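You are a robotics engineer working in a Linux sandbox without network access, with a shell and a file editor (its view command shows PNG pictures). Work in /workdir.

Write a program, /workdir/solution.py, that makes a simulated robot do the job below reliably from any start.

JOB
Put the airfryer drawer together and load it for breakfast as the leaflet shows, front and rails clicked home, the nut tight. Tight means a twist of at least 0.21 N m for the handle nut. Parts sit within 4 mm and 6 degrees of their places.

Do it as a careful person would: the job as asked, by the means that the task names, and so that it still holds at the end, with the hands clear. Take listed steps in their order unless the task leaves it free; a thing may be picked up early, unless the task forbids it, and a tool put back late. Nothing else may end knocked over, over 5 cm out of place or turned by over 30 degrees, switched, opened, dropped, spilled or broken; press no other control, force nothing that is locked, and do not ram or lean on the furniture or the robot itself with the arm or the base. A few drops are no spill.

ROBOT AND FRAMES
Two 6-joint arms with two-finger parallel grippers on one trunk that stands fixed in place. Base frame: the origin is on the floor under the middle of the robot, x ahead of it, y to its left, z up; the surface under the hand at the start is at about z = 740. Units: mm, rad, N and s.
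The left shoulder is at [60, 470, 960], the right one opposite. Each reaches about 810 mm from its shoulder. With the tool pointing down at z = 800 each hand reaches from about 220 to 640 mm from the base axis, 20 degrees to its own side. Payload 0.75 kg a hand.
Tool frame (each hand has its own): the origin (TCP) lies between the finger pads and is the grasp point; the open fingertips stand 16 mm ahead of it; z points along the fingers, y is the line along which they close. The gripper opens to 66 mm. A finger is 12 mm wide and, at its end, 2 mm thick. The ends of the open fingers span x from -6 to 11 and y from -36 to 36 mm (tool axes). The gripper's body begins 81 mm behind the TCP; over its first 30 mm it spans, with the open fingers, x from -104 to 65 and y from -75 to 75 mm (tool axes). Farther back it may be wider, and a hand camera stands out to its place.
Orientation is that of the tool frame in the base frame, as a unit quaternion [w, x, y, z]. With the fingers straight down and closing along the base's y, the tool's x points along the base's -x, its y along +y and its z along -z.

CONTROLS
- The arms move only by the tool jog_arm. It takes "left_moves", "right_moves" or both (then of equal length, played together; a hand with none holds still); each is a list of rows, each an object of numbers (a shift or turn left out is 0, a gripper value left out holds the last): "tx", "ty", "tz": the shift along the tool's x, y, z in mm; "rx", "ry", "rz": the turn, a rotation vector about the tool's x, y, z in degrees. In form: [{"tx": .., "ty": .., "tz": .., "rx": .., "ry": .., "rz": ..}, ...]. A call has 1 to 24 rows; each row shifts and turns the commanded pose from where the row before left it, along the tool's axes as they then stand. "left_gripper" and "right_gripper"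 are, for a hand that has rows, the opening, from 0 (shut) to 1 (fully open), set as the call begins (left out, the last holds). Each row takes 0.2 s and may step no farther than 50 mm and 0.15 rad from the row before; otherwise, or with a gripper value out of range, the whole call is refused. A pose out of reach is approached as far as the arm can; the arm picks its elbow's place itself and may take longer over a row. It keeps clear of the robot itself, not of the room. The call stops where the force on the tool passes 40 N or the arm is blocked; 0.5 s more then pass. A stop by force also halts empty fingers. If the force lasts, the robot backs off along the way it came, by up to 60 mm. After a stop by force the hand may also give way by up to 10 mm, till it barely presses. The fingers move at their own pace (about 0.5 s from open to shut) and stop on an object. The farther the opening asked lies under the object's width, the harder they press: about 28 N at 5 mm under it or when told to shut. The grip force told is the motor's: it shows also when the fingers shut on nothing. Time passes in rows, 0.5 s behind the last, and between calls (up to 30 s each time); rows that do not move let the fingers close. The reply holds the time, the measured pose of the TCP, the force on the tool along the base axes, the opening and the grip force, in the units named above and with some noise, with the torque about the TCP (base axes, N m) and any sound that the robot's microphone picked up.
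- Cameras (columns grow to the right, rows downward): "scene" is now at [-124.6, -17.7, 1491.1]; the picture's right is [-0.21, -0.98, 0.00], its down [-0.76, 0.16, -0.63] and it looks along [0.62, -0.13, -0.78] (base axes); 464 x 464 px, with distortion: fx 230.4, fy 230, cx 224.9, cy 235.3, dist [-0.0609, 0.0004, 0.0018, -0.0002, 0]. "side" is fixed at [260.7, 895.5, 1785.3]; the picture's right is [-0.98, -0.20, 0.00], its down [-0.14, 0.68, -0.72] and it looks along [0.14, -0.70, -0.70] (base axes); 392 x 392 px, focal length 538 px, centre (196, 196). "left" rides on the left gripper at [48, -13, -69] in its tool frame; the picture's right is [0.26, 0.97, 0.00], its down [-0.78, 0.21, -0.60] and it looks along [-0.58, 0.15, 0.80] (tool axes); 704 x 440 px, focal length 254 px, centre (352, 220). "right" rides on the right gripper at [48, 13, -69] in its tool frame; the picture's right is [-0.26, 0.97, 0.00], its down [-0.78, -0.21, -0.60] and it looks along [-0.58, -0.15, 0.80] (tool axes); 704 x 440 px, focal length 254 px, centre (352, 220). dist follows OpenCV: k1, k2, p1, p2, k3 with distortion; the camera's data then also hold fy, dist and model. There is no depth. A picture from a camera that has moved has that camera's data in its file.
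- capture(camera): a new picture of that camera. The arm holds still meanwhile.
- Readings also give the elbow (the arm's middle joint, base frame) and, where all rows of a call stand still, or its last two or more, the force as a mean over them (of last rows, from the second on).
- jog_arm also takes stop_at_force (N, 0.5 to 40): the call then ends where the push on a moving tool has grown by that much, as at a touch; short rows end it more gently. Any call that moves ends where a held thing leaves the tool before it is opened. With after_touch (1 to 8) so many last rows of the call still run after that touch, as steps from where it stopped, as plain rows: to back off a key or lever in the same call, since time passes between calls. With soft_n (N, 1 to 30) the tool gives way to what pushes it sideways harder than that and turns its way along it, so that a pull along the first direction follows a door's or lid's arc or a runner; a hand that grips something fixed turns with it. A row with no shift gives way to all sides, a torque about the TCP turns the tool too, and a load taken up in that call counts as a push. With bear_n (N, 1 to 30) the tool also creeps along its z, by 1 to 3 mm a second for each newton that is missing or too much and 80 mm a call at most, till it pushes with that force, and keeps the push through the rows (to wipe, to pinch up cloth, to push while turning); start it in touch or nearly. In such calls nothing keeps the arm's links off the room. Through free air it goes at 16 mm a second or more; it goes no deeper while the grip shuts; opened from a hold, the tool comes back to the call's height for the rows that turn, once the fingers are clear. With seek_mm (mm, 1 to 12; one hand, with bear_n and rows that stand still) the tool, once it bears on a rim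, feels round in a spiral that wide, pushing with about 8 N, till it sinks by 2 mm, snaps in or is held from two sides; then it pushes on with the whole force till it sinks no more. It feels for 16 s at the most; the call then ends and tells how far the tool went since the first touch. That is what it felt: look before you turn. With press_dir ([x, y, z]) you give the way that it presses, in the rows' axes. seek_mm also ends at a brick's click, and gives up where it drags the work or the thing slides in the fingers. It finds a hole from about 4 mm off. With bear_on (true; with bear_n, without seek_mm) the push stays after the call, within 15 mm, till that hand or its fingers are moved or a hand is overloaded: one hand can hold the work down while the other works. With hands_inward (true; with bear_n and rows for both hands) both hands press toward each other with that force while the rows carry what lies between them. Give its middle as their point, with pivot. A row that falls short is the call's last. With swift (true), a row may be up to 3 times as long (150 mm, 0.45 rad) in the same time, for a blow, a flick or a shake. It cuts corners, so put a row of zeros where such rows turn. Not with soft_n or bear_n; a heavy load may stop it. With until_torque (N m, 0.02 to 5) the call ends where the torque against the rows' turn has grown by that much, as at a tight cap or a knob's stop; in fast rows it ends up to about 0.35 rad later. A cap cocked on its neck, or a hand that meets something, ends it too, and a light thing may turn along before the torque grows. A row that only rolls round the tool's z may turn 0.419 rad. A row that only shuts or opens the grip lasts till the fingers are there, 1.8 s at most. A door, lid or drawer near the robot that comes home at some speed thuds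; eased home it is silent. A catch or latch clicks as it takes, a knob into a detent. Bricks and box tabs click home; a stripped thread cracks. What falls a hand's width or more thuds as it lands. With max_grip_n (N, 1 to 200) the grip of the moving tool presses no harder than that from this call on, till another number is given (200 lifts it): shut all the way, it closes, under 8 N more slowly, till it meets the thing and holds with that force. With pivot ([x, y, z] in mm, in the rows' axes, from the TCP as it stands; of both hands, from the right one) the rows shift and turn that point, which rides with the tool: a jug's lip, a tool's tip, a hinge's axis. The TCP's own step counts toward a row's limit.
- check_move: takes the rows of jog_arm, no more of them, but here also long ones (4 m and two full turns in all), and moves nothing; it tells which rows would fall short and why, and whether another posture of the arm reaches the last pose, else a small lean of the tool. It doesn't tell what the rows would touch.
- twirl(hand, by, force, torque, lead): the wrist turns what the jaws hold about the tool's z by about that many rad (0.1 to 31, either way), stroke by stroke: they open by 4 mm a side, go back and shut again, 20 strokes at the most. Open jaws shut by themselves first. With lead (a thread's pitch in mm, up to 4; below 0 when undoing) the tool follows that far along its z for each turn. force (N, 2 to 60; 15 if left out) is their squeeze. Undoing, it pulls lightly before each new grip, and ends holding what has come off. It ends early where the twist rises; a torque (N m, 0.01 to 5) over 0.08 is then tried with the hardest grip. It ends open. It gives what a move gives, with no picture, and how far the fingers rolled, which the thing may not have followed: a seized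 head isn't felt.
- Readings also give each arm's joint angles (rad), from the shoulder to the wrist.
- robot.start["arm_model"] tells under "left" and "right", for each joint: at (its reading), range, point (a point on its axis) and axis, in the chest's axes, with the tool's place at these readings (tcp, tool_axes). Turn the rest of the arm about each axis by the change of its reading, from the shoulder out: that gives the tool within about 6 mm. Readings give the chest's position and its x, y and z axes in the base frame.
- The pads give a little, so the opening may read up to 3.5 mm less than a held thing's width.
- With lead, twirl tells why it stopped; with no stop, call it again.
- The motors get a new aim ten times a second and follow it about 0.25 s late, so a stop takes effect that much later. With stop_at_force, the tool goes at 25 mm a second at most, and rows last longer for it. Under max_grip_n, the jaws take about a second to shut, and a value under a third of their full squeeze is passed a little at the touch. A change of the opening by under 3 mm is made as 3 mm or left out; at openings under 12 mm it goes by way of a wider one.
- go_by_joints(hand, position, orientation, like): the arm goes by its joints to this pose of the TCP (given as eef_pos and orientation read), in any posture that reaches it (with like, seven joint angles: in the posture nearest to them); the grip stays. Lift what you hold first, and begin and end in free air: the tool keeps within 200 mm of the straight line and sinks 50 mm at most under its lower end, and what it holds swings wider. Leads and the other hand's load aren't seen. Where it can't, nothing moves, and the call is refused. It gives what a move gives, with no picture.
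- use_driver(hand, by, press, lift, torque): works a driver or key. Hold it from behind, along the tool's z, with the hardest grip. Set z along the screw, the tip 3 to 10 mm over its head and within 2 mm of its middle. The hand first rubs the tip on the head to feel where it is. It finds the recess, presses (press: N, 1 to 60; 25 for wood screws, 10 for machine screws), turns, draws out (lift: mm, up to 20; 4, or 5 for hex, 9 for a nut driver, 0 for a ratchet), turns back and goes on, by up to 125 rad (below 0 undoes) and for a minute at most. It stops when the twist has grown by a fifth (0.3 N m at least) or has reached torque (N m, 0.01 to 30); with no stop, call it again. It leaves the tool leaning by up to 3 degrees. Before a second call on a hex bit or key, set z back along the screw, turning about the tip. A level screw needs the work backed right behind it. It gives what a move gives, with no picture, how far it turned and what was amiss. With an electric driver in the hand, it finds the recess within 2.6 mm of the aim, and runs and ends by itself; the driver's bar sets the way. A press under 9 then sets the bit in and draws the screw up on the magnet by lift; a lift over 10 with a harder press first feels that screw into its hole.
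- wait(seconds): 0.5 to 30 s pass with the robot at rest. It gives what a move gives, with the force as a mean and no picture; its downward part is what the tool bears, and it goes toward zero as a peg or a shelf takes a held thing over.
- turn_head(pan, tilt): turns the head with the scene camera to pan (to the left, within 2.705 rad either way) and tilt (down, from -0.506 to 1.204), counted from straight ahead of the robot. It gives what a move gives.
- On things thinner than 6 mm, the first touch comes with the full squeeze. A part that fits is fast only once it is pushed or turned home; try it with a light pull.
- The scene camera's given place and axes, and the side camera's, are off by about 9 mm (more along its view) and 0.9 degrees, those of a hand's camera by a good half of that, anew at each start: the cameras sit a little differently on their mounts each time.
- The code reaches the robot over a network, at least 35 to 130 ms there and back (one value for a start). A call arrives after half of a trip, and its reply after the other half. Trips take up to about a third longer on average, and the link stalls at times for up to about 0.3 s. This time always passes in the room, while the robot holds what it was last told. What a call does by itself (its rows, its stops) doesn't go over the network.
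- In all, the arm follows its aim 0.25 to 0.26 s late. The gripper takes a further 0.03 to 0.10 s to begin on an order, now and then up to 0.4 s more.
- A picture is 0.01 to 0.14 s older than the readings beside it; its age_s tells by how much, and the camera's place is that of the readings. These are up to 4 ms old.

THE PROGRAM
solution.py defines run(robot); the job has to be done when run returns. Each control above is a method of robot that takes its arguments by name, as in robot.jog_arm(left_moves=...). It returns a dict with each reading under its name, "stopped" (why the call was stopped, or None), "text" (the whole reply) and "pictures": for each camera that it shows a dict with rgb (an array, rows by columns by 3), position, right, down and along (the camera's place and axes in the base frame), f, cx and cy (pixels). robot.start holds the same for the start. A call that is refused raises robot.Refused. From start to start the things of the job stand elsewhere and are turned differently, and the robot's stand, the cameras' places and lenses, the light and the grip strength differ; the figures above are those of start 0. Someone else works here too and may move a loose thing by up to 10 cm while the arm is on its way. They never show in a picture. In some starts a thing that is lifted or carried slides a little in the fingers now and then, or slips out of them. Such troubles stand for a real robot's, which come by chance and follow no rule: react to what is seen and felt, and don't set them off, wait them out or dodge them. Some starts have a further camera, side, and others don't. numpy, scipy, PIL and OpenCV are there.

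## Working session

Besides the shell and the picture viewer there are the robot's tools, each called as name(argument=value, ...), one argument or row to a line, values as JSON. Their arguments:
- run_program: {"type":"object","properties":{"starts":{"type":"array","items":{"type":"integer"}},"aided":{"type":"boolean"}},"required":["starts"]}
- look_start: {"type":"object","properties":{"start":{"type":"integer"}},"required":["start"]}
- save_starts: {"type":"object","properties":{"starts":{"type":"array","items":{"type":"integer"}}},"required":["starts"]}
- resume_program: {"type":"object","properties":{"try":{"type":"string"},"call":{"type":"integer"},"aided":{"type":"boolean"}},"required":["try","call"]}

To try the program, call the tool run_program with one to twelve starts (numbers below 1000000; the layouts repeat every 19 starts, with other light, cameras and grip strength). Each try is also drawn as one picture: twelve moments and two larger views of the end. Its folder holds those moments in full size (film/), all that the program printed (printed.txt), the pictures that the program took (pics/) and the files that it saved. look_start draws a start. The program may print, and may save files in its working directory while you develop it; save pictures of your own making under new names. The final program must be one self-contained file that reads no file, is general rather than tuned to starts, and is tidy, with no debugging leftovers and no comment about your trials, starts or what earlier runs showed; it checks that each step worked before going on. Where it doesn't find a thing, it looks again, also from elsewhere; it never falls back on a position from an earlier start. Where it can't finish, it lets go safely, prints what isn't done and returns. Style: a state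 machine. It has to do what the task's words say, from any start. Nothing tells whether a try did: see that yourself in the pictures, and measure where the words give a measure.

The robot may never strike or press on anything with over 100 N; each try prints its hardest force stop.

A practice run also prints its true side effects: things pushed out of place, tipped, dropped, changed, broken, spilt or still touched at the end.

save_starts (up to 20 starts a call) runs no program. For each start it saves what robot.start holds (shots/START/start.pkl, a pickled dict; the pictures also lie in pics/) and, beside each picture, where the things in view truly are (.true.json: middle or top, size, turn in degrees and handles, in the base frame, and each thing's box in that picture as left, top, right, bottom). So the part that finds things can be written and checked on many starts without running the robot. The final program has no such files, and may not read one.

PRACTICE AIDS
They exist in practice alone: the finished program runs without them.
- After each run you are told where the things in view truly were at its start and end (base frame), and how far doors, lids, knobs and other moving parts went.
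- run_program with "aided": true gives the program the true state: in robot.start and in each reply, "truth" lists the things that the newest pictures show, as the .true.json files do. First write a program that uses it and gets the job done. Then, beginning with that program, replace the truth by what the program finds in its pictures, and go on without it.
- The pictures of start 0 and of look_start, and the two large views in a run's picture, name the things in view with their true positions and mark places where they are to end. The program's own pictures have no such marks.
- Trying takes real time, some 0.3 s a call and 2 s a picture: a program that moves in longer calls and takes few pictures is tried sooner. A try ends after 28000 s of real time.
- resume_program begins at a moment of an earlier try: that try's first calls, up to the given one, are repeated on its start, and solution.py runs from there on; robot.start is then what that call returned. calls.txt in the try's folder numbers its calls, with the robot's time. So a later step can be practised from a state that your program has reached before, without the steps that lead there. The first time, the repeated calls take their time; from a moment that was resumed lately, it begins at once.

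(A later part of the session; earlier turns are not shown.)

```bash
cd /workdir && cat src/k_plan.py
```

```text
# ---------------------------------------------------------------- planning how a part gets to its place

REGRASP = 3.
FAN = np.array([rz(a)[:2, 0] for a in np.arange(16) * np.pi / 8], np.float32)


class Plan:
    """A hand takes a part with a grasp, perhaps passes it on at a meeting, and it ends at target."""

    def __init__(self, cost, part, hand, grasp, twin, target, meeting=None, second=None):
        self.cost, self.part, self.hand, self.grasp, self.start = cost, part, hand, grasp, part.T @ twin
        self.target, self.meeting, self.second, self.final = target, meeting, second, False


def cheapest(*plans):
    return min((plan for plan in plans if plan), key=lambda plan: plan.cost, default=None)


def in_order(costs, most):
    """The indices of the lowest finite costs, the lowest first."""
    order = np.argsort(costs, axis=None)[:most]
    return zip(*np.unravel_index(order[np.isfinite(costs.ravel()[order])], costs.shape))


def efforts(hand, grasps, poses, rise):
    """For each pose of a part and each grasp, how awkward it is to hold the part there and so high above."""
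    T = np.asarray(poses)[:, None] @ np.array([grasp.T for grasp in grasps])
    costs, near = np.full(T.shape[:2], np.inf), hand.arm.stretch(T) < REACH
    costs[near] = strain(hand, T[near])
    if rise:
        costs[near] += np.where(np.isfinite(strain(hand, lifted(T[near], rise))), 0, np.inf)
    return costs


def try_seats(world):
    """Notes for each seat the cost of each grasp, by the room that the parts before it leave to the fingers."""
    near = [(world.pan.shape, np.eye(4))]
    for part in world.leaflet:
        T, costs = part.seat.on(np.eye(4)), []
        for grasp in GRASPS[part.kind.name]:
            room = min(least_gap(hand_bodies(backed(T @ grasp.T, way), grasp.release), near, 6., 1.) for way in (0, 25))
            costs.append(grasp.cost + (6 - room) / 4 if grasp.seats and room >= 1 else np.inf)
        part.seat.costs = np.array(costs)
        near.append((part.shape, T))


def seating_efforts(hand, part, seats, most=np.inf):
    """For each pose of its seat and each grasp up to some cost, how awkward it is to put a part in."""
    grasps, usable = GRASPS[part.kind.name], np.flatnonzero(part.seat.costs < most)
    costs = np.full((len(seats), len(grasps)), np.inf)
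    costs[:, usable] = efforts(hand, [grasps[g] for g in usable], seats, part.seat.entry + 22)
    return costs + part.seat.costs


def tightness(world, hand, part, T, grasp, width, near):
    """A cost for how little room the fingers have about a part at T; infinite if there is none."""
    room = 6.
    for way in (0, 25):
        bodies = hand.bodies(backed(T @ grasp.T, way), width)
        room = least_gap(bodies, near, room, .5)
        if room < .5 or not world.clear(bodies, [(world.board.shape, world.board.T)] + [(part.shape, T)] * (not grasp.inside), .2):
            return np.inf
    return (6 - room) / 4


def neighbours(world, part):
    return world.obstacles(but=(part, world.board), hands=())


def takes(world, part, hand):
    """For each grasp, the cost of taking a part from where it lies, and the twin of its pose that serves best."""
    grasps, twins, known, near = GRASPS[part.kind.name], part.kind.twins, {}, neighbours(world, part)
    if part.carried:
        return np.array([0 if grasp is hand.grasp else np.inf for grasp in grasps]), twins[:1] * len(grasps)
    costs = .5 * efforts(hand, grasps, part.T @ np.array(twins), 35)
    for k, g in zip(*np.nonzero(np.isfinite(costs))):
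        key = np.round(twins[k] @ grasps[g].T + .0123, 2).tobytes()
        if key not in known:
            known[key] = tightness(world, hand, part, part.T @ twins[k], grasps[g], grasps[g].opening, near)
        costs[k, g] += known[key]
    return costs.min(0), [twins[k] for k in costs.argmin(0)]


def plan_direct(world, part, starts, targets, ends):
    """The best way for one hand; starts holds what takes tells, and ends the costs by target and grasp, for each hand."""
    grasps, near, best = GRASPS[part.kind.name], neighbours(world, part), None
    for hand, (costs, twins) in starts.items():
        total = costs + ends[hand]
        for t, g in in_order(total, 250):
            if best and total[t, g] >= best.cost:
                break
            cost = total[t, g] + tightness(world, hand, part, targets[t], grasps[g], grasps[g].release, near)
            if np.isfinite(cost):
                best = cheapest(best, Plan(cost, part, hand, grasps[g], twins[g], targets[t]))
    return best


def meetings(part):
    """Poses of a part in the air between the hands."""
    return np.array([pose((x, 0, 960), rz(yaw * DEG) @ ry(pitch * DEG) @ rx(roll * DEG)) @ pose(-part.kind.middle)
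                     for x in (330, 400) for yaw in range(0, 360, 30) for pitch in (-25, 0, 25) for roll in range(0, 360, 45)])


def plan_handover(world, part, starts, targets, ends):
    """The best way on which one hand passes a part to the other."""
    grasps, places, near, best = GRASPS[part.kind.name], meetings(part), neighbours(world, part), None
    there = {hand: efforts(hand, grasps, places, 0) for hand in world.hands.values()}
    for giver, (costs, twins) in starts.items():
        taker = world.other(giver)
        giving, taking = there[giver] + costs, there[taker] + ends[taker].min(0) + REGRASP
        pairs = np.array([(column[:, None] + taking).min(0) for column in giving.T])
        for a, b in in_order(pairs, 1500):
            if best and pairs[a, b] >= best.cost:
                break
            first, second = grasps[a], grasps[b]
            if np.linalg.norm(first.point - second.point) < 30:
                continue
            place = places[np.argmin(giving[:, a] + taking[:, b])]
            if all(least_gap(giver.bodies(backed(place @ first.T, one), first.opening),
                             taker.bodies(backed(place @ second.T, other), second.opening), 12, 12) >= 12
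                   for one, other in ((0, 0), (0, 30), (30, 0))):
                for t, in in_order(ends[taker][:, b], 10):
                    cost = (pairs[a, b] + ends[taker][t, b] - ends[taker][:, b].min()
                            + tightness(world, taker, part, targets[t], second, second.release, near))
                    if np.isfinite(cost):
                        best = cheapest(best, Plan(cost, part, giver, first, twins[a], targets[t], place, second))
    return best


def plan_way(world, part, starts, targets, ends):
    plan = plan_direct(world, part, starts, targets, ends)
    if part.kind.passable and (plan is None or plan.cost > REGRASP + 1):
        plan = cheapest(plan, plan_handover(world, part, starts, targets, ends))
    return plan


def ground(corners, step=12.):
    """Points all over the ground that lies under a convex body."""
    rim = cv2.convexHull(corners[:, :2].astype(np.float32))[:, 0].astype(float)
    edge = np.vstack([np.linspace(a, b, int(np.linalg.norm(b - a) / step) + 2)[:-1] for a, b in zip(rim, np.roll(rim, -1, 0))])
    points = np.vstack([edge.mean(0) + (edge - edge.mean(0)) * share for share in (1, .66, .33)])
    return points[np.unique(np.round(points / step * 2), axis=0, return_index=True)[1]]


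def grounds(world, but):
    """The ground that each loose part takes up, and the rack."""
    taken = {part: ground(apply(part.T, part.shape.all)) for part in world.parts
             if part.found and part is not but and not part.rides_on(but) and not part.carried}
    taken[world.board] = ground(apply(world.board.T, np.vstack(world.board.shape.corners[1:])))
    return taken


def ground_gaps(corners, poses, points):
    """How far the ground under a convex body keeps from points, in each of many upright poses."""
    reach = (corners[:, :2] @ FAN.T).max(0).astype(np.float32)
    gaps = []
    for T in np.array_split(poses, len(poses) * len(points) // 20000 + 1):
        local = ((points - T[:, None, :2, 3]) @ T[:, :2, :2]).astype(np.float32)
        gaps.append((np.tensordot(FAN, local, (1, 2)) - reach[:, None, None]).max(0).min(1))
    return np.concatenate(gaps)


def free_spots(world, part, reserved):
    """Upright poses of a part on the board that are clear of the others and of reserved ground, and a cost for each."""
    n, B = 5000, world.board.T
    places = apply(B, np.c_[world.rng.uniform(-1, 1, (n, 2)) * BOARD_HALF, np.zeros(n)])
    poses = nudged(part.kind.rests[0][0], np.c_[places, np.zeros((n, 2)), world.rng.uniform(0, 2 * np.pi, n)])
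    corners = .75 * box(*np.c_[part.shape.low, part.shape.high].ravel())
    seen_as = inv(B) @ poses
    on_board = corners @ seen_as[:, :2, :3].transpose(0, 2, 1) + seen_as[:, None, :2, 3]
    poses = poses[np.all(np.abs(on_board) < BOARD_HALF - 10, (1, 2)) & (poses[:, 0, 3] < 630)]
    room = np.min([ground_gaps(part.shape.all, poses, points) for points in [reserved, *grounds(world, part).values()]], 0)
    costs = np.where(room > 12, np.square(np.maximum(0, 45 - room) / 18), np.inf)
    best = np.array([k for k, in in_order(costs, 400)], int)
    return poses[best], costs[best]


def plan_aside(world, part, starts, seatings, reserved):
    """The best way to set a part down upright where it is out of the way, and easily taken to its seat."""
    spots, costs = free_spots(world, part, reserved)
    if not len(spots):
        return None
    grasps = GRASPS[part.kind.name]
    there = {hand: .5 * efforts(hand, grasps, spots, 35) for hand in starts}
    onward = np.min([(there[hand] + seatings[hand]).min(1) for hand in starts], 0)
    onward = np.minimum(onward, min(costs.min() for costs in seatings.values()) + 2 * REGRASP)
    from_above = [grasp.cost if grasp.T[2, 2] < -.3 else np.inf for grasp in grasps]
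    return plan_way(world, part, starts, spots, {hand: there[hand] + from_above + (costs + onward)[:, None] for hand in starts})


def plan_clearing(world, part, way):
    """The best way to take a part out of the way on which the pan is to be dragged."""
    starts = {hand: takes(world, part, hand) for hand in world.hands.values()}
    seatings = {hand: seating_efforts(hand, part, [part.seat.on(way[-1])]) for hand in starts}
    reserved = np.vstack([ground(apply(T, world.pan.shape.all), 25) for T in way] + [drawer_ground(way[-1])])
    return plan_aside(world, part, starts, {hand: np.minimum(costs, 20) for hand, costs in seatings.items()}, reserved)


def plan_fitting(world, part):
    """The best way to put a part into its seat, or else somewhere from where it can be put there."""
    starts = {hand: takes(world, part, hand) for hand in world.hands.values()}
    seatings = {hand: seating_efforts(hand, part, [part.seat.T]) for hand in starts}
    plan = plan_way(world, part, starts, [part.seat.T], seatings)
    if plan:
        plan.final = True
    if plan is None or plan.cost > REGRASP + min(costs.min() for costs in seatings.values()) + 1:
        detour = plan_aside(world, part, starts, seatings, drawer_ground(world.pan.T))
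        if detour:
            detour.cost += REGRASP + 2 * part.detours
        plan = cheapest(plan, detour)
    return plan


# ---------------------------------------------------------------- planning where the pan goes

DRAWER = np.vstack([box(-95, 118, -85, 85, 0, 1), box(118, 222, -20, 20, 0, 1)])
STRIDE, SWING = 20., 15 * DEG
CLEARING = {'rail': 1., 'mould': 2., 'nut': 2., 'handle': 2., 'front': 4., 'plate': 5., 'spit': 30., 'board': 99.}


def drawer_ground(T):
    return ground(apply(T, DRAWER))


def nut_grips(seat):
    """The two poses of the tool from which the nut is turned, with the fingers clear of the front."""
    return np.array([seat @ pose((0, 0, 13), rz(a) @ DOWN) @ pose(-PAD * UP) for a in (np.pi, 0)])


def station_costs(world, poses):
    """How awkward all the work that is left would be with the pan in each of many poses."""
    costs = np.zeros(len(poses))
    for part in world.parts:
        if part.seat and not part.seated:
            hands = world.hands.values() if part.kind.name == 'rail' else [min(
                world.hands.values(), key=lambda hand: np.linalg.norm(hand.arm.shoulder - part.middle))]
            most = part.seat.costs.min() + 1.05
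            effort = np.min([seating_efforts(hand, part, part.seat.on(poses), most).min(1) for hand in hands], 0)
            costs += np.minimum(effort - part.seat.costs.min(), 12) * (1.5 if part.seat.push else 1)
    if not world.nut_tight:
        grips = nut_grips(world.nut.seat.on(poses))
        costs += np.minimum(np.min([strain(hand, grips).min(0) for hand in world.hands.values()], 0), 30)
    seen_as = inv(world.board.T) @ poses
    pressed = np.array([(112, 0, 0), (-70, 78, 0), (70, 78, 0), (-70, -78, 0), (70, -78, 0)])[:, None]
    beyond = np.abs(np.sum(seen_as[:, :2, :3] * pressed[:, None], -1) + seen_as[:, :2, 3]) - BOARD_HALF
    return costs + np.maximum(beyond.max((0, 2)) + 4, 0) / 3


def plan_drag(world, fixed):
    """The way on which the pan is best dragged to where both hands can work in it, and the parts that are in that way."""
    pan, start = world.pan, world.pan.T
    origin = np.r_[start[:2, 3], yaw_of(start)]
    xs = range(min(0, int((355 - origin[0]) / STRIDE)), max(1, int((520 - origin[0]) / STRIDE) + 1))
    ys = range(min(0, int((-160 - origin[1]) / STRIDE)), max(0, int((160 - origin[1]) / STRIDE)) + 1)
    nodes = list(itertools.product(xs, ys, range(24)))
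    index, places = {node: k for k, node in enumerate(nodes)}, origin + np.array(nodes) * [STRIDE, STRIDE, SWING]
    poses = nudged(pose((0, 0, BOARD_TOP)), np.c_[places[:, :2], np.zeros((len(nodes), 3)), places[:, 2]])
    first, taken = index[0, 0, 0], grounds(world, pan)
    body = np.vstack([apply(inv(start) @ thing.T, thing.shape.all) for thing in world.things if thing is pan or thing.rides_on(pan)])
    gone = np.linalg.norm(places[:, :2] - origin[:2], axis=1) + 100 * np.abs(wrap(places[:, 2] - origin[2]))
    gaps = np.array([ground_gaps(body, poses, points) for points in taken.values()])
    blocked = gaps < np.minimum(14, gaps[:, first, None] - 1 + .05 * gone)
    behind = np.max((inv(world.board.T) @ poses)[:, 1] @ np.c_[body, np.ones(len(body))].T, 1)
    allowed = behind < max(behind[first] + 5, BOARD_HALF[1] + 40)

    stations = np.flatnonzero((places[:, 0] < 480) & (np.abs(places[:, 1]) < 100) | (np.arange(len(nodes)) == first))
    endings = dict(zip(stations, station_costs(world, poses[stations])))
    crowded = dict(zip(stations, np.array([ground_gaps(DRAWER, poses[stations], points) < 16 for points in taken.values()]).T))
    prices = np.array([CLEARING['board' if thing in fixed else thing.kind.name] for thing in taken])
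    queue, reached, best = [(0., first, first, np.zeros(len(taken), bool))], {}, (np.inf,)
    offers = {first: 0.}
    while queue and queue[0][0] < best[0]:
        cost, k, before, moved = heapq.heappop(queue)
        if k in reached:
            continue
        reached[k] = before
        if k in endings:
            total = cost + endings[k] + prices @ (crowded[k] & ~moved)
            best = (total, k, moved | crowded[k]) if total < best[0] else best
        for step in itertools.product((-1, 0, 1), repeat=3):
            n = index.get((nodes[k][0] + step[0], nodes[k][1] + step[1], (nodes[k][2] + step[2]) % 24))
            if n is not None and n not in reached and allowed[n]:
                far = 1 + max(0, places[n, 0] - 450) / 80
                offer = (cost + .04 * np.hypot(step[0], step[1]) + .07 * far * abs(step[2]) + .8 * (k == first)
                         + prices @ (blocked[:, n] & ~moved))
                if offer < offers.get(n, np.inf):
                    offers[n] = offer
                    heapq.heappush(queue, (offer, n, k, moved | blocked[:, n]))
    way = [best[1]]
    while way[-1] != first:
        way.append(reached[way[-1]])
    blockers = [thing for thing, moved in zip(taken, best[2]) if moved and thing not in fixed]
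    return poses[way[::-1]], sorted(blockers, key=lambda thing: -CLEARING[thing.kind.name])


def plan_pull(world, way):
    """The hand and the grasp that take the pan farthest along its way, and the part of the way that they cover."""
    pan, near, options = world.pan, neighbours(world, world.pan), []
    for hand in world.hands.values():
        grasps = GRASPS['pan']
        costs = efforts(hand, grasps, way, 5) + [grasp.cost for grasp in grasps]
        costs[0, np.isinf(efforts(hand, grasps, way[:1], 35)[0])] = np.inf
        rolls = hand.arm.solve(way[:, None] @ np.array([grasp.T for grasp in grasps]))
        costs[1:][np.abs(np.diff(rolls, axis=0)).max(2) > .8] = np.inf
        worst = np.maximum.accumulate(costs)
        merits = .5 * worst - np.arange(len(way))[:, None] * 4 / len(way)
        for k, g in in_order(merits[1:], 400):
            options.append((merits[k + 1, g], len(options), hand, grasps[g], k + 2))
    for _, _, hand, grasp, n in sorted(options):
        if all(np.isfinite(tightness(world, hand, pan, T, grasp, grasp.opening, near)) for T in way[:n]):
            return hand, grasp, way[1:n]
    raise Trouble('neither hand can get hold of the pan')
```

```bash
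cd /workdir && cat src/l_hands.py
```

```text
# ---------------------------------------------------------------- taking parts and setting them down

STANDOFF, NUT_SWING, NUT_OPENING = 85., 14 * DEG, 36.


class Worker(Mover):
    """A hand that takes parts and sets them down, watching them through its camera."""

    def __init__(self, world, hand):
        super().__init__(world, hand)
        self.mate, self.picture, self.seen, self.watching = None, None, {}, False

    # looking

    def look(self):
        """Takes a picture and fits all things to it; a loose part that doesn't show where it should is doubted."""
        self.picture = self.world.take(self.hand)
        self.seen = track(self.world, self.picture)
        for thing, sighting in self.seen.items():
            if thing.parent is None and thing is not self.world.board and sighting.amount > 20:
                thing.doubted = sighting.share < (FAIR if thing.doubted else .3)

    def look_both(self):
        if self.mate.watching:
            self.mate.look()
        self.look()

    def share(self, thing):
        return self.seen[thing].share if thing in self.seen else 0.

    def spot(self, part):
        """Makes sure of a part before the hand; a loose one may have been moved."""
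        world = self.world
        self.look()
        if part.parent:
            sure = regain(world, self.picture, part, spread(4., 3.)) > .45
        else:
            take_white(world, self.picture)
            sure = find(world, self.picture, part, part.middle, 120, max(FAIR, self.share(part) + .02)) or self.share(part) > .5
        part.doubted = not sure
        if not sure:
            raise Trouble(f'the {part.name} is not where it was')

    def park(self):
        self.watching = False
        super().park()

    def watch(self, part, base):
        self.watching = super().watch(part, base)

    # holding

    def pinches(self, grasp):
        return abs(self.arm.width - grasp.width + 1) < 4

    def doubt_hold(self, sigma=spread((1., .3, 1.), (2., 3., 1.))):
        """The held part may have moved in the fingers."""
        part = self.hand.held
        part.loosen(hinged(sigma, part.local[:3, 3] - PAD))
        self.hand.catch_up(.15)

    def check_hold(self):
        """Makes sure that the part is still in the fingers, and sees how it sits there."""
        part = self.hand.held
        self.doubt_hold()
        self.look()
        share = self.share(part)
        if share < .62:
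            share = regain(self.world, self.picture, part, hinged(spread((4., .4, 5.), (4., 10., 2.)), part.local[:3, 3] - PAD))
        if not self.pinches(self.hand.grasp) or share < .3:
            self.lose_hold()
            raise Trouble(f'the {part.name} has left the fingers')

    def lose_hold(self):
        part = self.hand.held
        part.put(part.T, spread(4., 4.))
        part.found, self.hand.held, self.hand.grasp = False, None, None

    def approach(self, part, grasp, start):
        """Goes before a part that was at start, and tells whether it still is."""
        self.arm.grip(grasp.opening)
        self.travel(backed(start @ grasp.T, STANDOFF))
        self.spot(part)
        part.turn_like(start)
        return apart(part.T, start) < 12

    def close_on(self, part, grasp):
        hand, start = self.hand, part.T
        self.advance(backed(part.T @ grasp.T, 25), 10.)
        self.look()
        if part in self.seen and self.share(part) < .3:
            part.doubted = True
            raise Trouble(f'the {part.name} is no longer before the fingers')
        self.come_to(backed(part.T @ grasp.T, 20), 1.)
        self.advance(part.T @ grasp.T, 5.)
        self.come_to(part.T @ grasp.T, 1.2, 2)
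        self.arm.grip(0, grasp.squeeze)
        if not self.pinches(grasp):
            self.arm.grip(grasp.opening)
            part.doubted = True
            raise Trouble(f'the fingers did not get the {part.name}')
        local = inv(hand.T) @ part.T
        point, R = apply(local, grasp.point) * [1, 0, 1], rot(np.cross(local[:3, :3] @ grasp.T[:3, 1], EY)) @ local[:3, :3]
        part.put(pose(point - R @ grasp.point, R), hinged(spread((1.5, .4, 1.5), (2., 3., 1.)), -R @ grasp.point), hand)
        hand.held, hand.grasp, part.seated = part, grasp, False

    def advance(self, goal, step, settle=True):
        stopped = self.glide(goal, step, settle)
        if stopped:
            raise Trouble(f'the {self.arm.side} hand was stopped: {stopped}')

    def rise(self):
        """Lifts the held part off what it lies on, or out of its seat."""
        part = self.hand.held
        over_seat = (inv(part.seat.T) @ part.T)[:3, 3]
        height = max(30., part.seat.entry + 15 - over_seat[2]) if np.linalg.norm(over_seat[:2]) < 30 else 30.
        self.advance(lifted(self.hand.T, height), 6.)
        self.check_hold()

    def drag(self, poses):
        """Slides the held pan through poses, at the height at which it stands."""
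        hand, path = self.hand, [self.arm.q]
        tools = [hand.T] + [lifted(T @ inv(at_rest(self.world, hand.held)) @ hand.T, 1.) for T in poses]
        for A, B in zip(tools, tools[1:]):
            for share in np.linspace(0, 1, int(apart(A, B) / 7) + 2)[1:]:
                path.append(hand.joints_for(blend(A, B, share), path[-1]))
        stopped = self.arm.follow(path[1:], settle=True)
        if stopped:
            raise Trouble(f'the pan was stopped on its way: {stopped}')

    def tool_for(self, T):
        return T @ inv(self.hand.held.local)

    def carry(self, T):
        self.travel(self.tool_for(T))
        self.check_hold()

    def line_up(self, target, within=1.2, tries=3):
        """Brings the held part to a pose that is told anew after each look."""
        part = self.hand.held
        for _ in range(tries):
            self.come_to(self.tool_for(target()), .9 * within, 3)
            if self.mate.watching:
                self.mate.look()
            self.check_hold()
            if apart(part.T, target()) < within:
                break
        return apart(part.T, target())

    def lower(self, T):
        self.advance(self.tool_for(T), 3., settle=False)

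    def seek(self, force, width):
        self.arm.bear(force, self.hand.T[:3, :3].T @ -UP, seek_mm=width)

    def let_go(self):
        """Opens the fingers, and tells where the part was then."""
        hand = self.hand
        T = hand.held.T
        self.arm.grip(hand.grasp.release)
        hand.held = hand.grasp = None
        hand.catch_up(.1)
        return T

    def put_down(self):
        """Leaves the held part standing where it is."""
        part = self.hand.held
        self.let_go()
        T = at_rest(self.world, part)
        part.put(T, resting_doubt(self.world, part, T))
        self.withdraw()

    def withdraw(self, way=60.):
        self.glide(backed(self.hand.T, way), 10.)

    # turning the nut

    def centre_on_nut(self, way):
        """Looks at the nut, and puts the open fingers about it for a stroke."""
        world = self.world
        world.pan.loosen(spread((1.5, 1.5, .1), (.1, .1, .7)))
        world.nut.loosen(spread((.1, .1, .6), .3))
        world.handle.loosen(spread((.1, .1, .4), (.4, .8, 1.5)))
        self.look()
        if self.share(world.nut) < .3:
            raise Trouble('the nut is not between the fingers')
        self.come_to(self.nut_grip(way), 1.)

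    def nut_grip(self, way):
        world = self.world
        height = (inv(world.nut.seat.T) @ world.nut.T)[2, 3]
        return nut_grips(lifted(world.nut.seat.T, height))[way] @ pose(R=rz(-NUT_SWING))

    def stroke(self, way, squeeze, torque, steps):
        """Turns the nut by one short stroke, and tells whether that ended at the given twist."""
        arm = self.arm
        stopped = arm.roll(0, squeeze, 5, 2 * NUT_SWING, steps, until_torque=torque)
        if stopped:
            arm.grip(NUT_OPENING)
            self.centre_on_nut(way)
        elif arm.roll(NUT_OPENING, 200., 2, -2 * NUT_SWING, 2):
            raise Trouble('the fingers caught beside the nut')
        return 'torque' in (stopped or '')
```

```bash
cd /workdir && cat src/m_job.py; cat dev/t_log.py dev/lib.py dev/show.py dev/tr.sh dev/ed.py dev/build.py
```

```text
# ---------------------------------------------------------------- the job

SURVEY = ((130, -10, 460), (330, -20, 340), (90, -90, 330), (90, 90, 360))
MOST_TROUBLES, MOST_SEARCHES, MOST_DRAGS, MOST_STROKES = 40, 6, 8, 150


class Job:
    """The job as a state machine: each state is a method that does one step, checks it, and names the next."""

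    def __init__(self, robot):
        self.world = World(robot)
        left, right = (Worker(self.world, hand) for hand in self.world.hands.values())
        left.mate, right.mate = right, left
        self.workers = {left.hand: left, right.hand: right}
        self.state, self.plan, self.way, self.fixed = self.get_ready, None, None, [self.world.board]
        self.arranged, self.troubles, self.surveys, self.drags, self.strokes, self.inspections = False, 0, 0, 0, 0, 0

    def step(self):
        try:
            self.state = self.state()
        except Trouble as trouble:
            self.troubles += 1
            print(f'{self.state.__name__}: {trouble}')
            self.state = self.recover if self.troubles < MOST_TROUBLES else None if self.state == self.finish else self.finish

    @property
    def holder(self):
        return next((worker for worker in self.workers.values() if worker.hand.held), None)

    def nearest(self, place):
        """The hands that hold nothing, the one nearer to a place first."""
        free = [worker for worker in self.workers.values() if not worker.hand.held]
        return sorted(free, key=lambda worker: np.linalg.norm(worker.arm.shoulder - place))

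    def loose_parts(self):
        return [part for part in self.world.parts if part.parent is None]

    # finding the parts

    def get_ready(self):
        """Takes the hands aside, and lets each camera learn its place from the fingers."""
        world = self.world
        try_seats(world)
        for worker in self.workers.values():
            worker.park()
        for hand in world.hands.values():
            for width, fitter, subject in ((30., acquire, world), (OPEN, fit, world.known)):
                hand.arm.grip(width)
                fitter(subject, world.take(hand), {hand: finger_edges(hand.arm.width, hand.camera.local[:3, 3])})
        picture = world.take()
        find_board(world, picture)
        take_stock(world, picture, [world.pan, world.front, world.nut, *world.moulds, *world.spits])
        return self.survey

    def survey(self):
        """Each hand looks over its half of the board, from other places each time."""
        world = self.world
        scatter, self.surveys = min(90., 45. * self.surveys), self.surveys + 1
        for worker in self.nearest(CENTRE):
            worker.mate.park()
            for x, y, distance in SURVEY:
                B, (dx, dy) = world.board.T, world.rng.uniform(-scatter, scatter, 2)
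                if worker.face(apply(B, (worker.arm.sign * x + dx, y + dy, 10)), distance, (90, 78, 66, 54), B[:3, 0]):
                    take_stock(world, world.take(worker.hand), self.loose_parts())
        return self.find_ledge if world.pan.found else self.decide

    def find_ledge(self):
        """Looks down beside the ends of the pan until it is plain which of them has the ledge."""
        world = self.world
        for end in (150, -150, 200, -200):
            if world.ledge_votes >= 2:
                break
            place = apply(world.pan.T, (end, 0, 10))
            worker = self.nearest(place)[0]
            worker.mate.park()
            if worker.face(place, 300):
                take_stock(world, world.take(worker.hand), [])
        return self.decide

    def search(self):
        """Looks for a part where it was last, with one hand and then the other, and else all over the board."""
        world, part = self.world, self.wanted()
        part.searches += 1
        workers = self.nearest(part.middle)
        if part.best is None or part.searches > len(workers):
            part.found = part.doubted = False
            return self.survey
        worker, place = workers[part.searches - 1], np.r_[part.middle[:2], BOARD_TOP + 20]
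        worker.mate.park()
        if worker.face(place, 240 + part.shape.radius, (90, 78, 66, 54)):
            worker.look()
            take_white(world, worker.picture)
            part.doubted = False
            share = worker.share(part)
            part.found = bool(find(world, worker.picture, part, place, 220, max(FAIR, share + .02))) or share > FAIR
        return self.decide

    def wanted(self):
        """A part that has to be looked for: one that isn't needed yet is sought less long."""
        for part in self.world.parts:
            if part.found and not part.doubted:
                part.searches = 0
            elif part.searches < (MOST_SEARCHES if part in (self.world.pan, self.next_part()) else 3):
                return part
        return None

    def next_part(self):
        return next((part for part in self.world.leaflet if not part.seated), None)

    # choosing the next step

    def decide(self):
        world, part = self.world, self.next_part()
        if self.wanted():
            return self.search
        if not world.pan.found:
            return self.finish
        if self.holder:
            return self.think_again
        if not self.arranged:
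            return self.arrange
        if world.nut.seated and not world.nut_tight:
            return self.tighten
        if part is None:
            return self.inspect
        if not part.found:
            return self.finish
        self.plan = plan_fitting(world, part)
        if self.plan is None:
            self.arranged = False
            raise Trouble(f'there is no way to put the {part.name} in')
        return self.fetch

    def think_again(self):
        """Plans anew for a part that is still held after some trouble; if it keeps missing, it is taken afresh."""
        world, part = self.world, self.holder.hand.held
        fitting = self.arranged and part is self.next_part()
        self.plan = plan_fitting(world, part) if fitting and part.misses % 3 < 2 else None
        self.plan = self.plan or plan_clearing(world, part, [world.pan.T] if self.arranged else self.way)
        if self.plan is None:
            raise Trouble(f'there is no place for the {part.name}')
        return self.deliver

    def arrange(self):
        """Clears the way of the pan, and drags it to where both hands can work in it."""
        self.way, blockers = plan_drag(self.world, self.fixed)
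        if blockers:
            self.plan = plan_clearing(self.world, blockers[0], self.way) if blockers[0].detours < 3 else None
            if self.plan is None:
                self.fixed.append(blockers[0])
            return self.fetch if self.plan else self.arrange
        self.arranged = len(self.way) == 1 or self.drags >= MOST_DRAGS
        return self.decide if self.arranged else self.drag

    def drag(self):
        pan = self.world.pan
        hand, grasp, poses = plan_pull(self.world, self.way)
        worker = self.workers[hand]
        worker.mate.park()
        self.drags += 1
        if worker.approach(pan, grasp, pan.T) and not self.wanted():
            worker.close_on(pan, grasp)
            worker.drag(poses)
            worker.put_down()
            pan.doubted = True
        return self.decide

    # taking a part to its place

    def fetch(self):
        plan, worker = self.plan, self.workers[self.plan.hand]
        worker.mate.park()
        if not worker.approach(plan.part, plan.grasp, plan.start):
            return self.decide
        worker.close_on(plan.part, plan.grasp)
        worker.rise()
        return self.deliver

    def deliver(self):
        return self.hand_over if self.plan.second else self.fit_in if self.plan.final else self.set_down

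    def hand_over(self):
        plan, giver = self.plan, self.holder
        taker = giver.mate
        taker.park()
        giver.carry(plan.meeting)
        taker.approach(plan.part, plan.second, plan.part.T)
        taker.close_on(plan.part, plan.second)
        giver.arm.grip(giver.hand.grasp.opening)
        giver.hand.held = giver.hand.grasp = plan.second = None
        plan.hand = taker.hand
        giver.withdraw(45.)
        giver.park()
        taker.check_hold()
        return self.deliver

    def set_down(self):
        worker, part, target = self.holder, self.plan.part, self.plan.target
        worker.carry(lifted(target, 25))
        worker.line_up(lambda: lifted(target, 10), 3., 2)
        worker.lower(lifted(target, -1.5))
        worker.put_down()
        part.detours, part.misses = part.detours + 1, 0
        worker.spot(part)
        return self.decide

    def fit_in(self):
        """Brings the held part over its seat, and lowers it into it or pushes it home."""
        world, worker, part = self.world, self.holder, self.plan.part
        seat = part.seat
        part.misses += 1
        worker.carry(seat.T @ seat.waiting)
        if vagueness(world, worker.picture, part, seat.base) > 1.:
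            worker.mate.watch(part, seat.base)
            worker.look_both()
        if world.pan.doubted:
            raise Trouble('the pan is not where it was')
        height = seat.entry + 5
        while height > 0:
            if worker.line_up(lambda: lifted(seat.T, height)) > 5:
                raise Trouble(f'the {part.name} does not come into line with its seat')
            height = 0 if seat.push or height < 35 else height - 25
            worker.lower(lifted(seat.T, seat.entry if seat.push else height or -1.5))
        world.rig.heard = ''
        if seat.push:
            worker.seek(seat.push, 4. if seat.clicks else 3.)
        worker.check_hold()
        home = bool(world.rig.heard) if seat.clicks else (inv(seat.T) @ part.T)[2, 3] < 3.5
        if not home:
            raise Trouble(f'the {part.name} did not go home')
        T = worker.let_go()
        part.put(seat.local if seat.clicks else inv(seat.base.T) @ T, spread(.3, .3) if seat.clicks else spread(1.5, 2.), seat.base)
        worker.withdraw()
        return self.check

    def check(self):
        """Sees whether the part sits in its place, now that the hand is off it."""
        worker, part = self.workers[self.plan.hand], self.plan.part
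        worker.look_both()
        if worker.share(part) < .5:
            worker.spot(part)
        part.seated = self.sits(part)
        if not part.seated:
            raise Trouble(f'the {part.name} does not sit in its place')
        return self.decide

    def sits(self, part):
        """The handle droops until its nut is tight, and the nut begins above its place."""
        part.turn_like(part.seat.T)
        shift = np.linalg.norm(part.middle - apply(part.seat.T, part.kind.middle))
        turn = np.linalg.norm(between(part.seat.T, part.T)[3:]) / DEG
        return shift < 8 and turn < 12 if part in (self.world.handle, self.world.nut) else shift < 3.3 and turn < 5

    # the nut

    def tighten(self):
        """Runs the nut down with light strokes, pulls it up with firm ones, and tries its twist."""
        world = self.world
        grips = nut_grips(world.nut.seat.T)
        _, worker, way = min(((strain(hand, grips)[way], worker, way) for hand, worker in self.workers.items() for way in (0, 1)),
                             key=lambda option: option[0])
        worker.mate.park()
        worker.arm.grip(NUT_OPENING)
        worker.travel(backed(worker.nut_grip(way), 45))
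        worker.look()
        worker.come_to(backed(worker.nut_grip(way), 25), 1.)
        worker.advance(worker.nut_grip(way), 5.)
        while not world.nut_tight:
            stops = 0
            while stops < 2:
                if self.strokes >= MOST_STROKES:
                    worker.withdraw()
                    return self.finish
                if self.strokes % 5 == 0:
                    worker.centre_on_nut(way)
                self.strokes += 1
                stops += worker.stroke(way, 15., .12, 2)
            for _ in range(5):
                worker.stroke(way, 200., .34, 10)
                worker.centre_on_nut(way)
            world.nut_tight = worker.stroke(way, 200., .25, 10)
        worker.withdraw()
        return self.decide

    # the end, and trouble

    def inspect(self):
        """Looks over the loaded drawer from above."""
        world = self.world
        worker = self.nearest(world.pan.middle)[0]
        worker.mate.park()
        if worker.face(world.pan.middle, 300):
            worker.look()
        return self.finish

    def recover(self):
        """Gets the hands clear of whatever they were at; a part that is still held stays so."""
        for worker in self.workers.values():
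            hand = worker.hand
            if hand.held is self.world.pan:
                worker.put_down()
                self.world.pan.doubted = True
            elif hand.held:
                worker.check_hold()
                worker.rise()
            else:
                worker.withdraw(50.)
        return self.decide

    def finish(self):
        """Takes the hands clear, and tells what isn't done."""
        world = self.world
        left = [part.name for part in world.leaflet if not part.seated] + ['tightening the nut'] * (not world.nut_tight)
        print('Not done: ' + ', '.join(left) if left else 'The drawer is put together and loaded.')
        for worker in self.workers.values():
            worker.park()
        return None


def run(robot):
    job = Job(robot)
    while job.state:
        job.step()
import pickle,time,os,io,types,traceback
np.set_printoptions(precision=1,suppress=True,linewidth=170)
def _shared():
    S={('g',k):v for k,v in globals().items() if isinstance(v,(type,types.FunctionType)) and not k.startswith('_') and (getattr(v,'__module__',None)==Job.__module__)}
    for k,v in KINDS.items(): S['kind',k]=v;S['shape',k]=v.shape
    for k,v in GRASPS.items():
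        for n,g in enumerate(v): S['grasp',k,n]=g
    return S
_S={}
def freeze(job):
    if not _S: _S.update({id(v):k for k,v in _shared().items()})
    f=io.BytesIO()
    class P(pickle.Pickler):
        def persistent_id(s,o):
            if o is job.world.rig.robot: return ('robot',)
            if isinstance(o,Picture): return ('picture',)
            if isinstance(o,Spy): return ('spy',)
            return _S.get(id(o))
    P(f).dump(job);return f.getvalue()
def thaw(b,robot):
    S=_shared();S['robot',]=robot;S['picture',]=None;S['spy',]=None
    class U(pickle.Unpickler):
        def persistent_load(s,k): return S[tuple(k)]
    job=U(io.BytesIO(b)).load();vars(job.world.rig).pop('call',None)
    for w in job.workers.values(): w.picture=w.hand.camera.picture=Picture(dict(rgb=np.zeros((440,704,3),np.uint8),f=254.,cx=352,cy=220),w.hand.camera)
    return job
TN={'pan':'fryer pan','front':'drawer front','handle':'drawer handle','nut':'handle nut','plate':'crisper plate','teal mould':'teal egg mould','orange mould':'orange egg mould','rail':'notched rail','spit':'sausage spit','board':'white kitchen board'}
def versus(t,truth):
    c=apply(t.T,t.shape.centre);o=[x for x in truth if x['name']==TN[t.name]]
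    if not o: return None,None
    x=min(o,key=lambda x:np.linalg.norm(c-x['centre']));return c-x['centre'],x
def rel(a,b):
    T=inv(b)@a;return f'{T[:3,3]} rot{rotvec(T[:3,:3])/DEG}'
def shares(m): return ' '.join(f'{t.name.split()[-1]}:{v.share:.2f}/{v.amount:.0f}' for t,v in m.seen.items() if v.amount>25 or t is m.hand.held)
class Spy:
    """Logs every call, with the state before it."""
    def __init__(s,job,first=0):
        rig=job.world.rig
        s.job,s.n,s.call,s.f,s.t,s.last=job,first,rig.call,open('log.pk','wb'),open('trace.txt','w'),{};rig.call=s
        pickle.dump((first,'start',{},{k:v for k,v in rig.robot.start.items() if k!='pictures'},None),s.f)
    def say(s,*a): print(f'[{s.n}]',*a,file=s.t,flush=True)
    def __call__(s,control,**a):
        S=freeze(s.job) if control=='capture' else None
        r=s.call(control,**a);s.n+=1
        q=dict(r)
        if control!='capture': q.pop('pictures',None)
        else: q['pictures']={k:dict(v,rgb=cv2.imencode('.png',np.asarray(v['rgb']),[cv2.IMWRITE_PNG_COMPRESSION,1])[1]) for k,v in r['pictures'].items()}
        pickle.dump((s.n,control,a,q,S),s.f);s.f.flush();s.last=r
        if 'clock' in r: s.clock=r['clock']
        if r.get('stopped') or r.get('heard'): s.say(f'   {control}: {str(r.get("stopped"))[:110]} {r.get("heard") or ""}')
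        if 'the right tool went since the first touch' in r or 'the left tool went since the first touch' in r: s.say('   seek',[v for k,v in r.items() if 'first touch' in k])
        return r
def tell_plan(p):
    return f"{p.part.name} cost {p.cost:.1f} {p.hand.arm.side} tilt {p.grasp.tilt} at {p.grasp.point}"+(f" > {p.second.tilt}" if p.second else '')+(' final' if p.final else f' to {p.target[:2,3]}')
def instrument(spy):
    def after(cls,name,f):
        old=getattr(cls,name)
        def new(self,*a,**k):
            r=old(self,*a,**k);f(self,r,*a,**k);return r
        setattr(cls,name,new)
    def look(m,r):
        h=m.hand.held or m.mate.hand.held;extra=''
        if h and h.seat and apart(h.T,h.seat.T)<130: extra=' seat '+rel(h.T,h.seat.T)
        if m.hand.held: extra+=f' grip {rel(m.hand.T,h.T@m.hand.grasp.T)} w{m.arm.width:.1f}'
        spy.say(f'  look {m.arm.side[0]}',shares(m),extra)
    after(Worker,'look',look)
    def closed(m,r,part,grasp):
        spy.say(f'  closed {m.arm.width:.1f}',rel(m.hand.T,part.T@grasp.T))
    after(Worker,'close_on',closed)
    old=globals()['vagueness']
    def vag(world,picture,part,base):
        v=old(world,picture,part,base)
        if picture.camera.parent.held: spy.say(f'  vagueness {v:.2f}')
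        return v
    globals()['vagueness']=vag
def run(robot):
    n=0;until=None
    if robot.start.get('clock',0)>1:
        tag,n=open('/workdir/dev/resume.txt').read().split()[:2];n=int(n)
        job=thaw(open(f'/workdir/runs/{tag}/state_{n}.pk','rb').read(),robot)
        for a in job.world.rig.arms.values():
            if a.side+'_eef_pos' in robot.start: a.read(robot.start)
    else: job=Job(robot)
    spy=Spy(job,n);instrument(spy);t0=time.time();stop=open('/workdir/dev/stop.txt').read().strip() if os.path.exists('/workdir/dev/stop.txt') else ''
    while job.state:
        name=job.state.__name__;before=job.troubles
        if not os.path.exists(f'state_{spy.n}.pk'): open(f'state_{spy.n}.pk','wb').write(freeze(job))
        if name not in('decide','deliver'): spy.say(f'== {name}',tell_plan(job.plan) if name in('fetch',) else job.wanted().name if name=='search' else job.plan.part.name if name in('fit_in','set_down','hand_over') else '',f'({getattr(spy,"clock",0):.0f} s, real {time.time()-t0:.0f}, cpu {time.process_time():.0f})')
        if stop and eval(stop): break
        try:
            out=io.StringIO()
            with contextlib.redirect_stdout(out): job.step()
            if out.getvalue(): spy.say('!!',out.getvalue().strip());print(f'[{spy.n}]',out.getvalue().strip()[:150])
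        except Exception: spy.say(traceback.format_exc());print(traceback.format_exc()[-700:]);break
        if name=='check' or name=='inspect':
            for p in ([job.plan.part] if name=='check' else job.world.leaflet): spy.say('  sits',p.name,rel(p.T,p.seat.T))
    open('state_end.pk','wb').write(freeze(job))
    print(f'calls {spy.n} clock {getattr(spy,"clock",0):.0f} real {time.time()-t0:.0f} cpu {time.process_time():.0f} troubles {job.troubles}')
import glob,sys,pickle,time,json
sys.path.insert(0,'/workdir/dev')
for _f in sorted(glob.glob('/workdir/src/*.py')): exec(compile(open(_f).read(),_f,'exec'),globals())
from sheet import sheet,gam
np.set_printoptions(precision=2,suppress=True,linewidth=170)
def overlay(w,pic,z=1,ctr=None,size=None,g=.7,fingers=False,things=None):
    im=gam(pic.rgb,g);size=size or tuple(int(v*z) for v in pic.size);ctr=pic.size/2-.5 if ctr is None else ctr;o=np.array(size)/2-.5-z*np.array(ctr)
    im=cv2.warpAffine(im,np.array([[z,0,o[0]],[0,z,o[1]]],float),size,flags=cv2.INTER_CUBIC);C=inv(pic.camera.T)
    for t in (w.things if things is None else things):
        e=w.in_view(pic,t)
        if not len(e): continue
        for p in pic.project(apply(C@t.T,e.point)): cv2.circle(im,tuple(((p*z+o)*16).astype(int)),12,(0,255,0),-1,cv2.LINE_AA,4)
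    if fingers:
        for h in w.hands.values():
            if h.camera is pic.camera:
                for s,T in h.bodies()[:2]:
                    X=apply(C@T,s.skin)
                    for p in pic.project(X[X[:,2]>5]): cv2.circle(im,tuple((np.clip(p*z+o,-99,3000)*16).astype(int)),12,(255,0,255),-1,cv2.LINE_AA,4)
    return im
exec(open('/workdir/dev/t_log.py').read())
np.set_printoptions(precision=2,suppress=True,linewidth=170)
def folder(tag): return sorted(glob.glob(f'/workdir/runs/*{tag}'))[-1]
def load(tag):
    f=open(folder(tag)+'/log.pk','rb');L=[]
    while True:
        try: L.append(pickle.load(f))
        except Exception: return L
def truth_of(start):
    out={}
    for c in ('scene','side','left','right'):
        try: T=json.load(open(f'/workdir/shots/{start%19}/pics/000_{c}.true.json'))['things']
        except Exception: continue
        for t in T: out[t['name'],tuple(t['centre'])]=t
    return list(out.values())
class Replay:
    Refused=ValueError
    def __init__(s,tag): s.log=load(tag);s.start=s.log[0][3];s.k=0
    def set(s,r): s.r=dict(r,pictures={k:dict(v,rgb=cv2.imdecode(v['rgb'],1)) for k,v in r['pictures'].items()});return list(r['pictures'])[0]
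    def until_capture(s,w):
        while True:
            s.k+=1
            if s.k>=len(s.log): return None
            n,c,a,r,S=s.log[s.k]
            if c=='capture': return s.set(r)
            for a in w.rig.arms.values(): a.read(r)
    def capture(s,camera): return s.r
    def captures(s): return [e[0] for e in s.log if e[1]=='capture']
    def at(s,n):
        """World as it was before capture n, and that picture."""
        e=[e for e in s.log if e[0]==n and e[1]=='capture'][0];s.job=thaw(e[4],s);w=s.job.world;name=s.set(e[3])
        return w,w.take(w.hands.get(name))
def state(tag,n):
    R=Replay(tag);return thaw(open(folder(tag)+f'/state_{n}.pk','rb').read(),R),R
def pp(T): return f'({T[0,3]:.0f},{T[1,3]:.0f},{yaw_of(T)/DEG:.0f})'
def true_at(R,n,name):
    return [(e[0],t['centre'],t['yaw'],t['tilt']) for e in R.log if e[0]==n for t in e[3].get('truth',[]) if t['name']==TN[name]]
"""show.py tag n n ... : pictures with the state after tracking them (-b: before, -r raw, -z=part: zoom on the part)"""
from lib import *
a=[x for x in sys.argv[2:] if not x.startswith('-')];R=Replay(sys.argv[1]);C=R.captures();ims=[];lab=[]
Z=[x[3:] for x in sys.argv if x.startswith('-z=')]
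if not a: print(C);sys.exit()
for n in map(int,a):
    n=max(c for c in C if c<=n);w,p=R.at(n)
    if '-b' not in sys.argv: seen=track(w,p);print(n,' '.join(f'{t.name}:{v.share:.2f}/{v.amount:.0f}' for t,v in seen.items()))
    things=[] if '-r' in sys.argv else None
    if Z:
        t=R.job.plan.part if Z[0]=='plan' else getattr(w,Z[0]);X=apply(inv(p.camera.T),t.middle);z=np.clip(130/(t.shape.radius*254/X[2]),1,4)
        ims.append(overlay(w,p,z,p.project(X),(470,340),g=.6,things=things))
    else: ims.append(overlay(w,p,1.,g=.6,things=things))
    lab.append(n)
sheet(ims,3 if Z else 2,'/workdir/view/s.png',lab)
# tr.sh tag from to
awk -v a=$2 -v b=$3 '{n=substr($1,2,length($1)-2)+0; if (n>=a && n<=b) print}' $(ls -d /workdir/runs/*$1 | tail -1)/trace.txt | sed -e 's/  */ /g' -e 's/\[ /[/g' -e 's/; the commanded pose.*//' -e 's/, real.*//' | cut -c1-${4:-210}
def sub(f,a,b,n=1):
    f='/workdir/src/'+[x for x in __import__('os').listdir('/workdir/src') if x.startswith(f)][0] if '/' not in f else f
    s=open(f).read(); assert s.count(a)>=1,(f,a); open(f,'w').write(s.replace(a,b) if n==0 else s.replace(a,b,n))
def between(f,a,b,new):
    f='/workdir/src/'+[x for x in __import__('os').listdir('/workdir/src') if x.startswith(f)][0] if '/' not in f else f
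    s=open(f).read(); i=s.index(a); j=s.index(b,i+1) if b else len(s); open(f,'w').write(s[:i]+new+s[j:])
"""python3 dev/build.py [test]  -> solution.py (with dev/t_<test>.py appended)"""
import sys,glob
def source(): return '\n\n'.join(open(f).read() for f in sorted(glob.glob('/workdir/src/*.py')))
if __name__=='__main__':
    s=source()
    for a in sys.argv[1:]: s+='\n\n'+open(f'/workdir/dev/t_{a}.py').read()
    open('/workdir/solution.py','w').write(s);compile(s,'s','exec');print(s.count('\n'),'lines')
```

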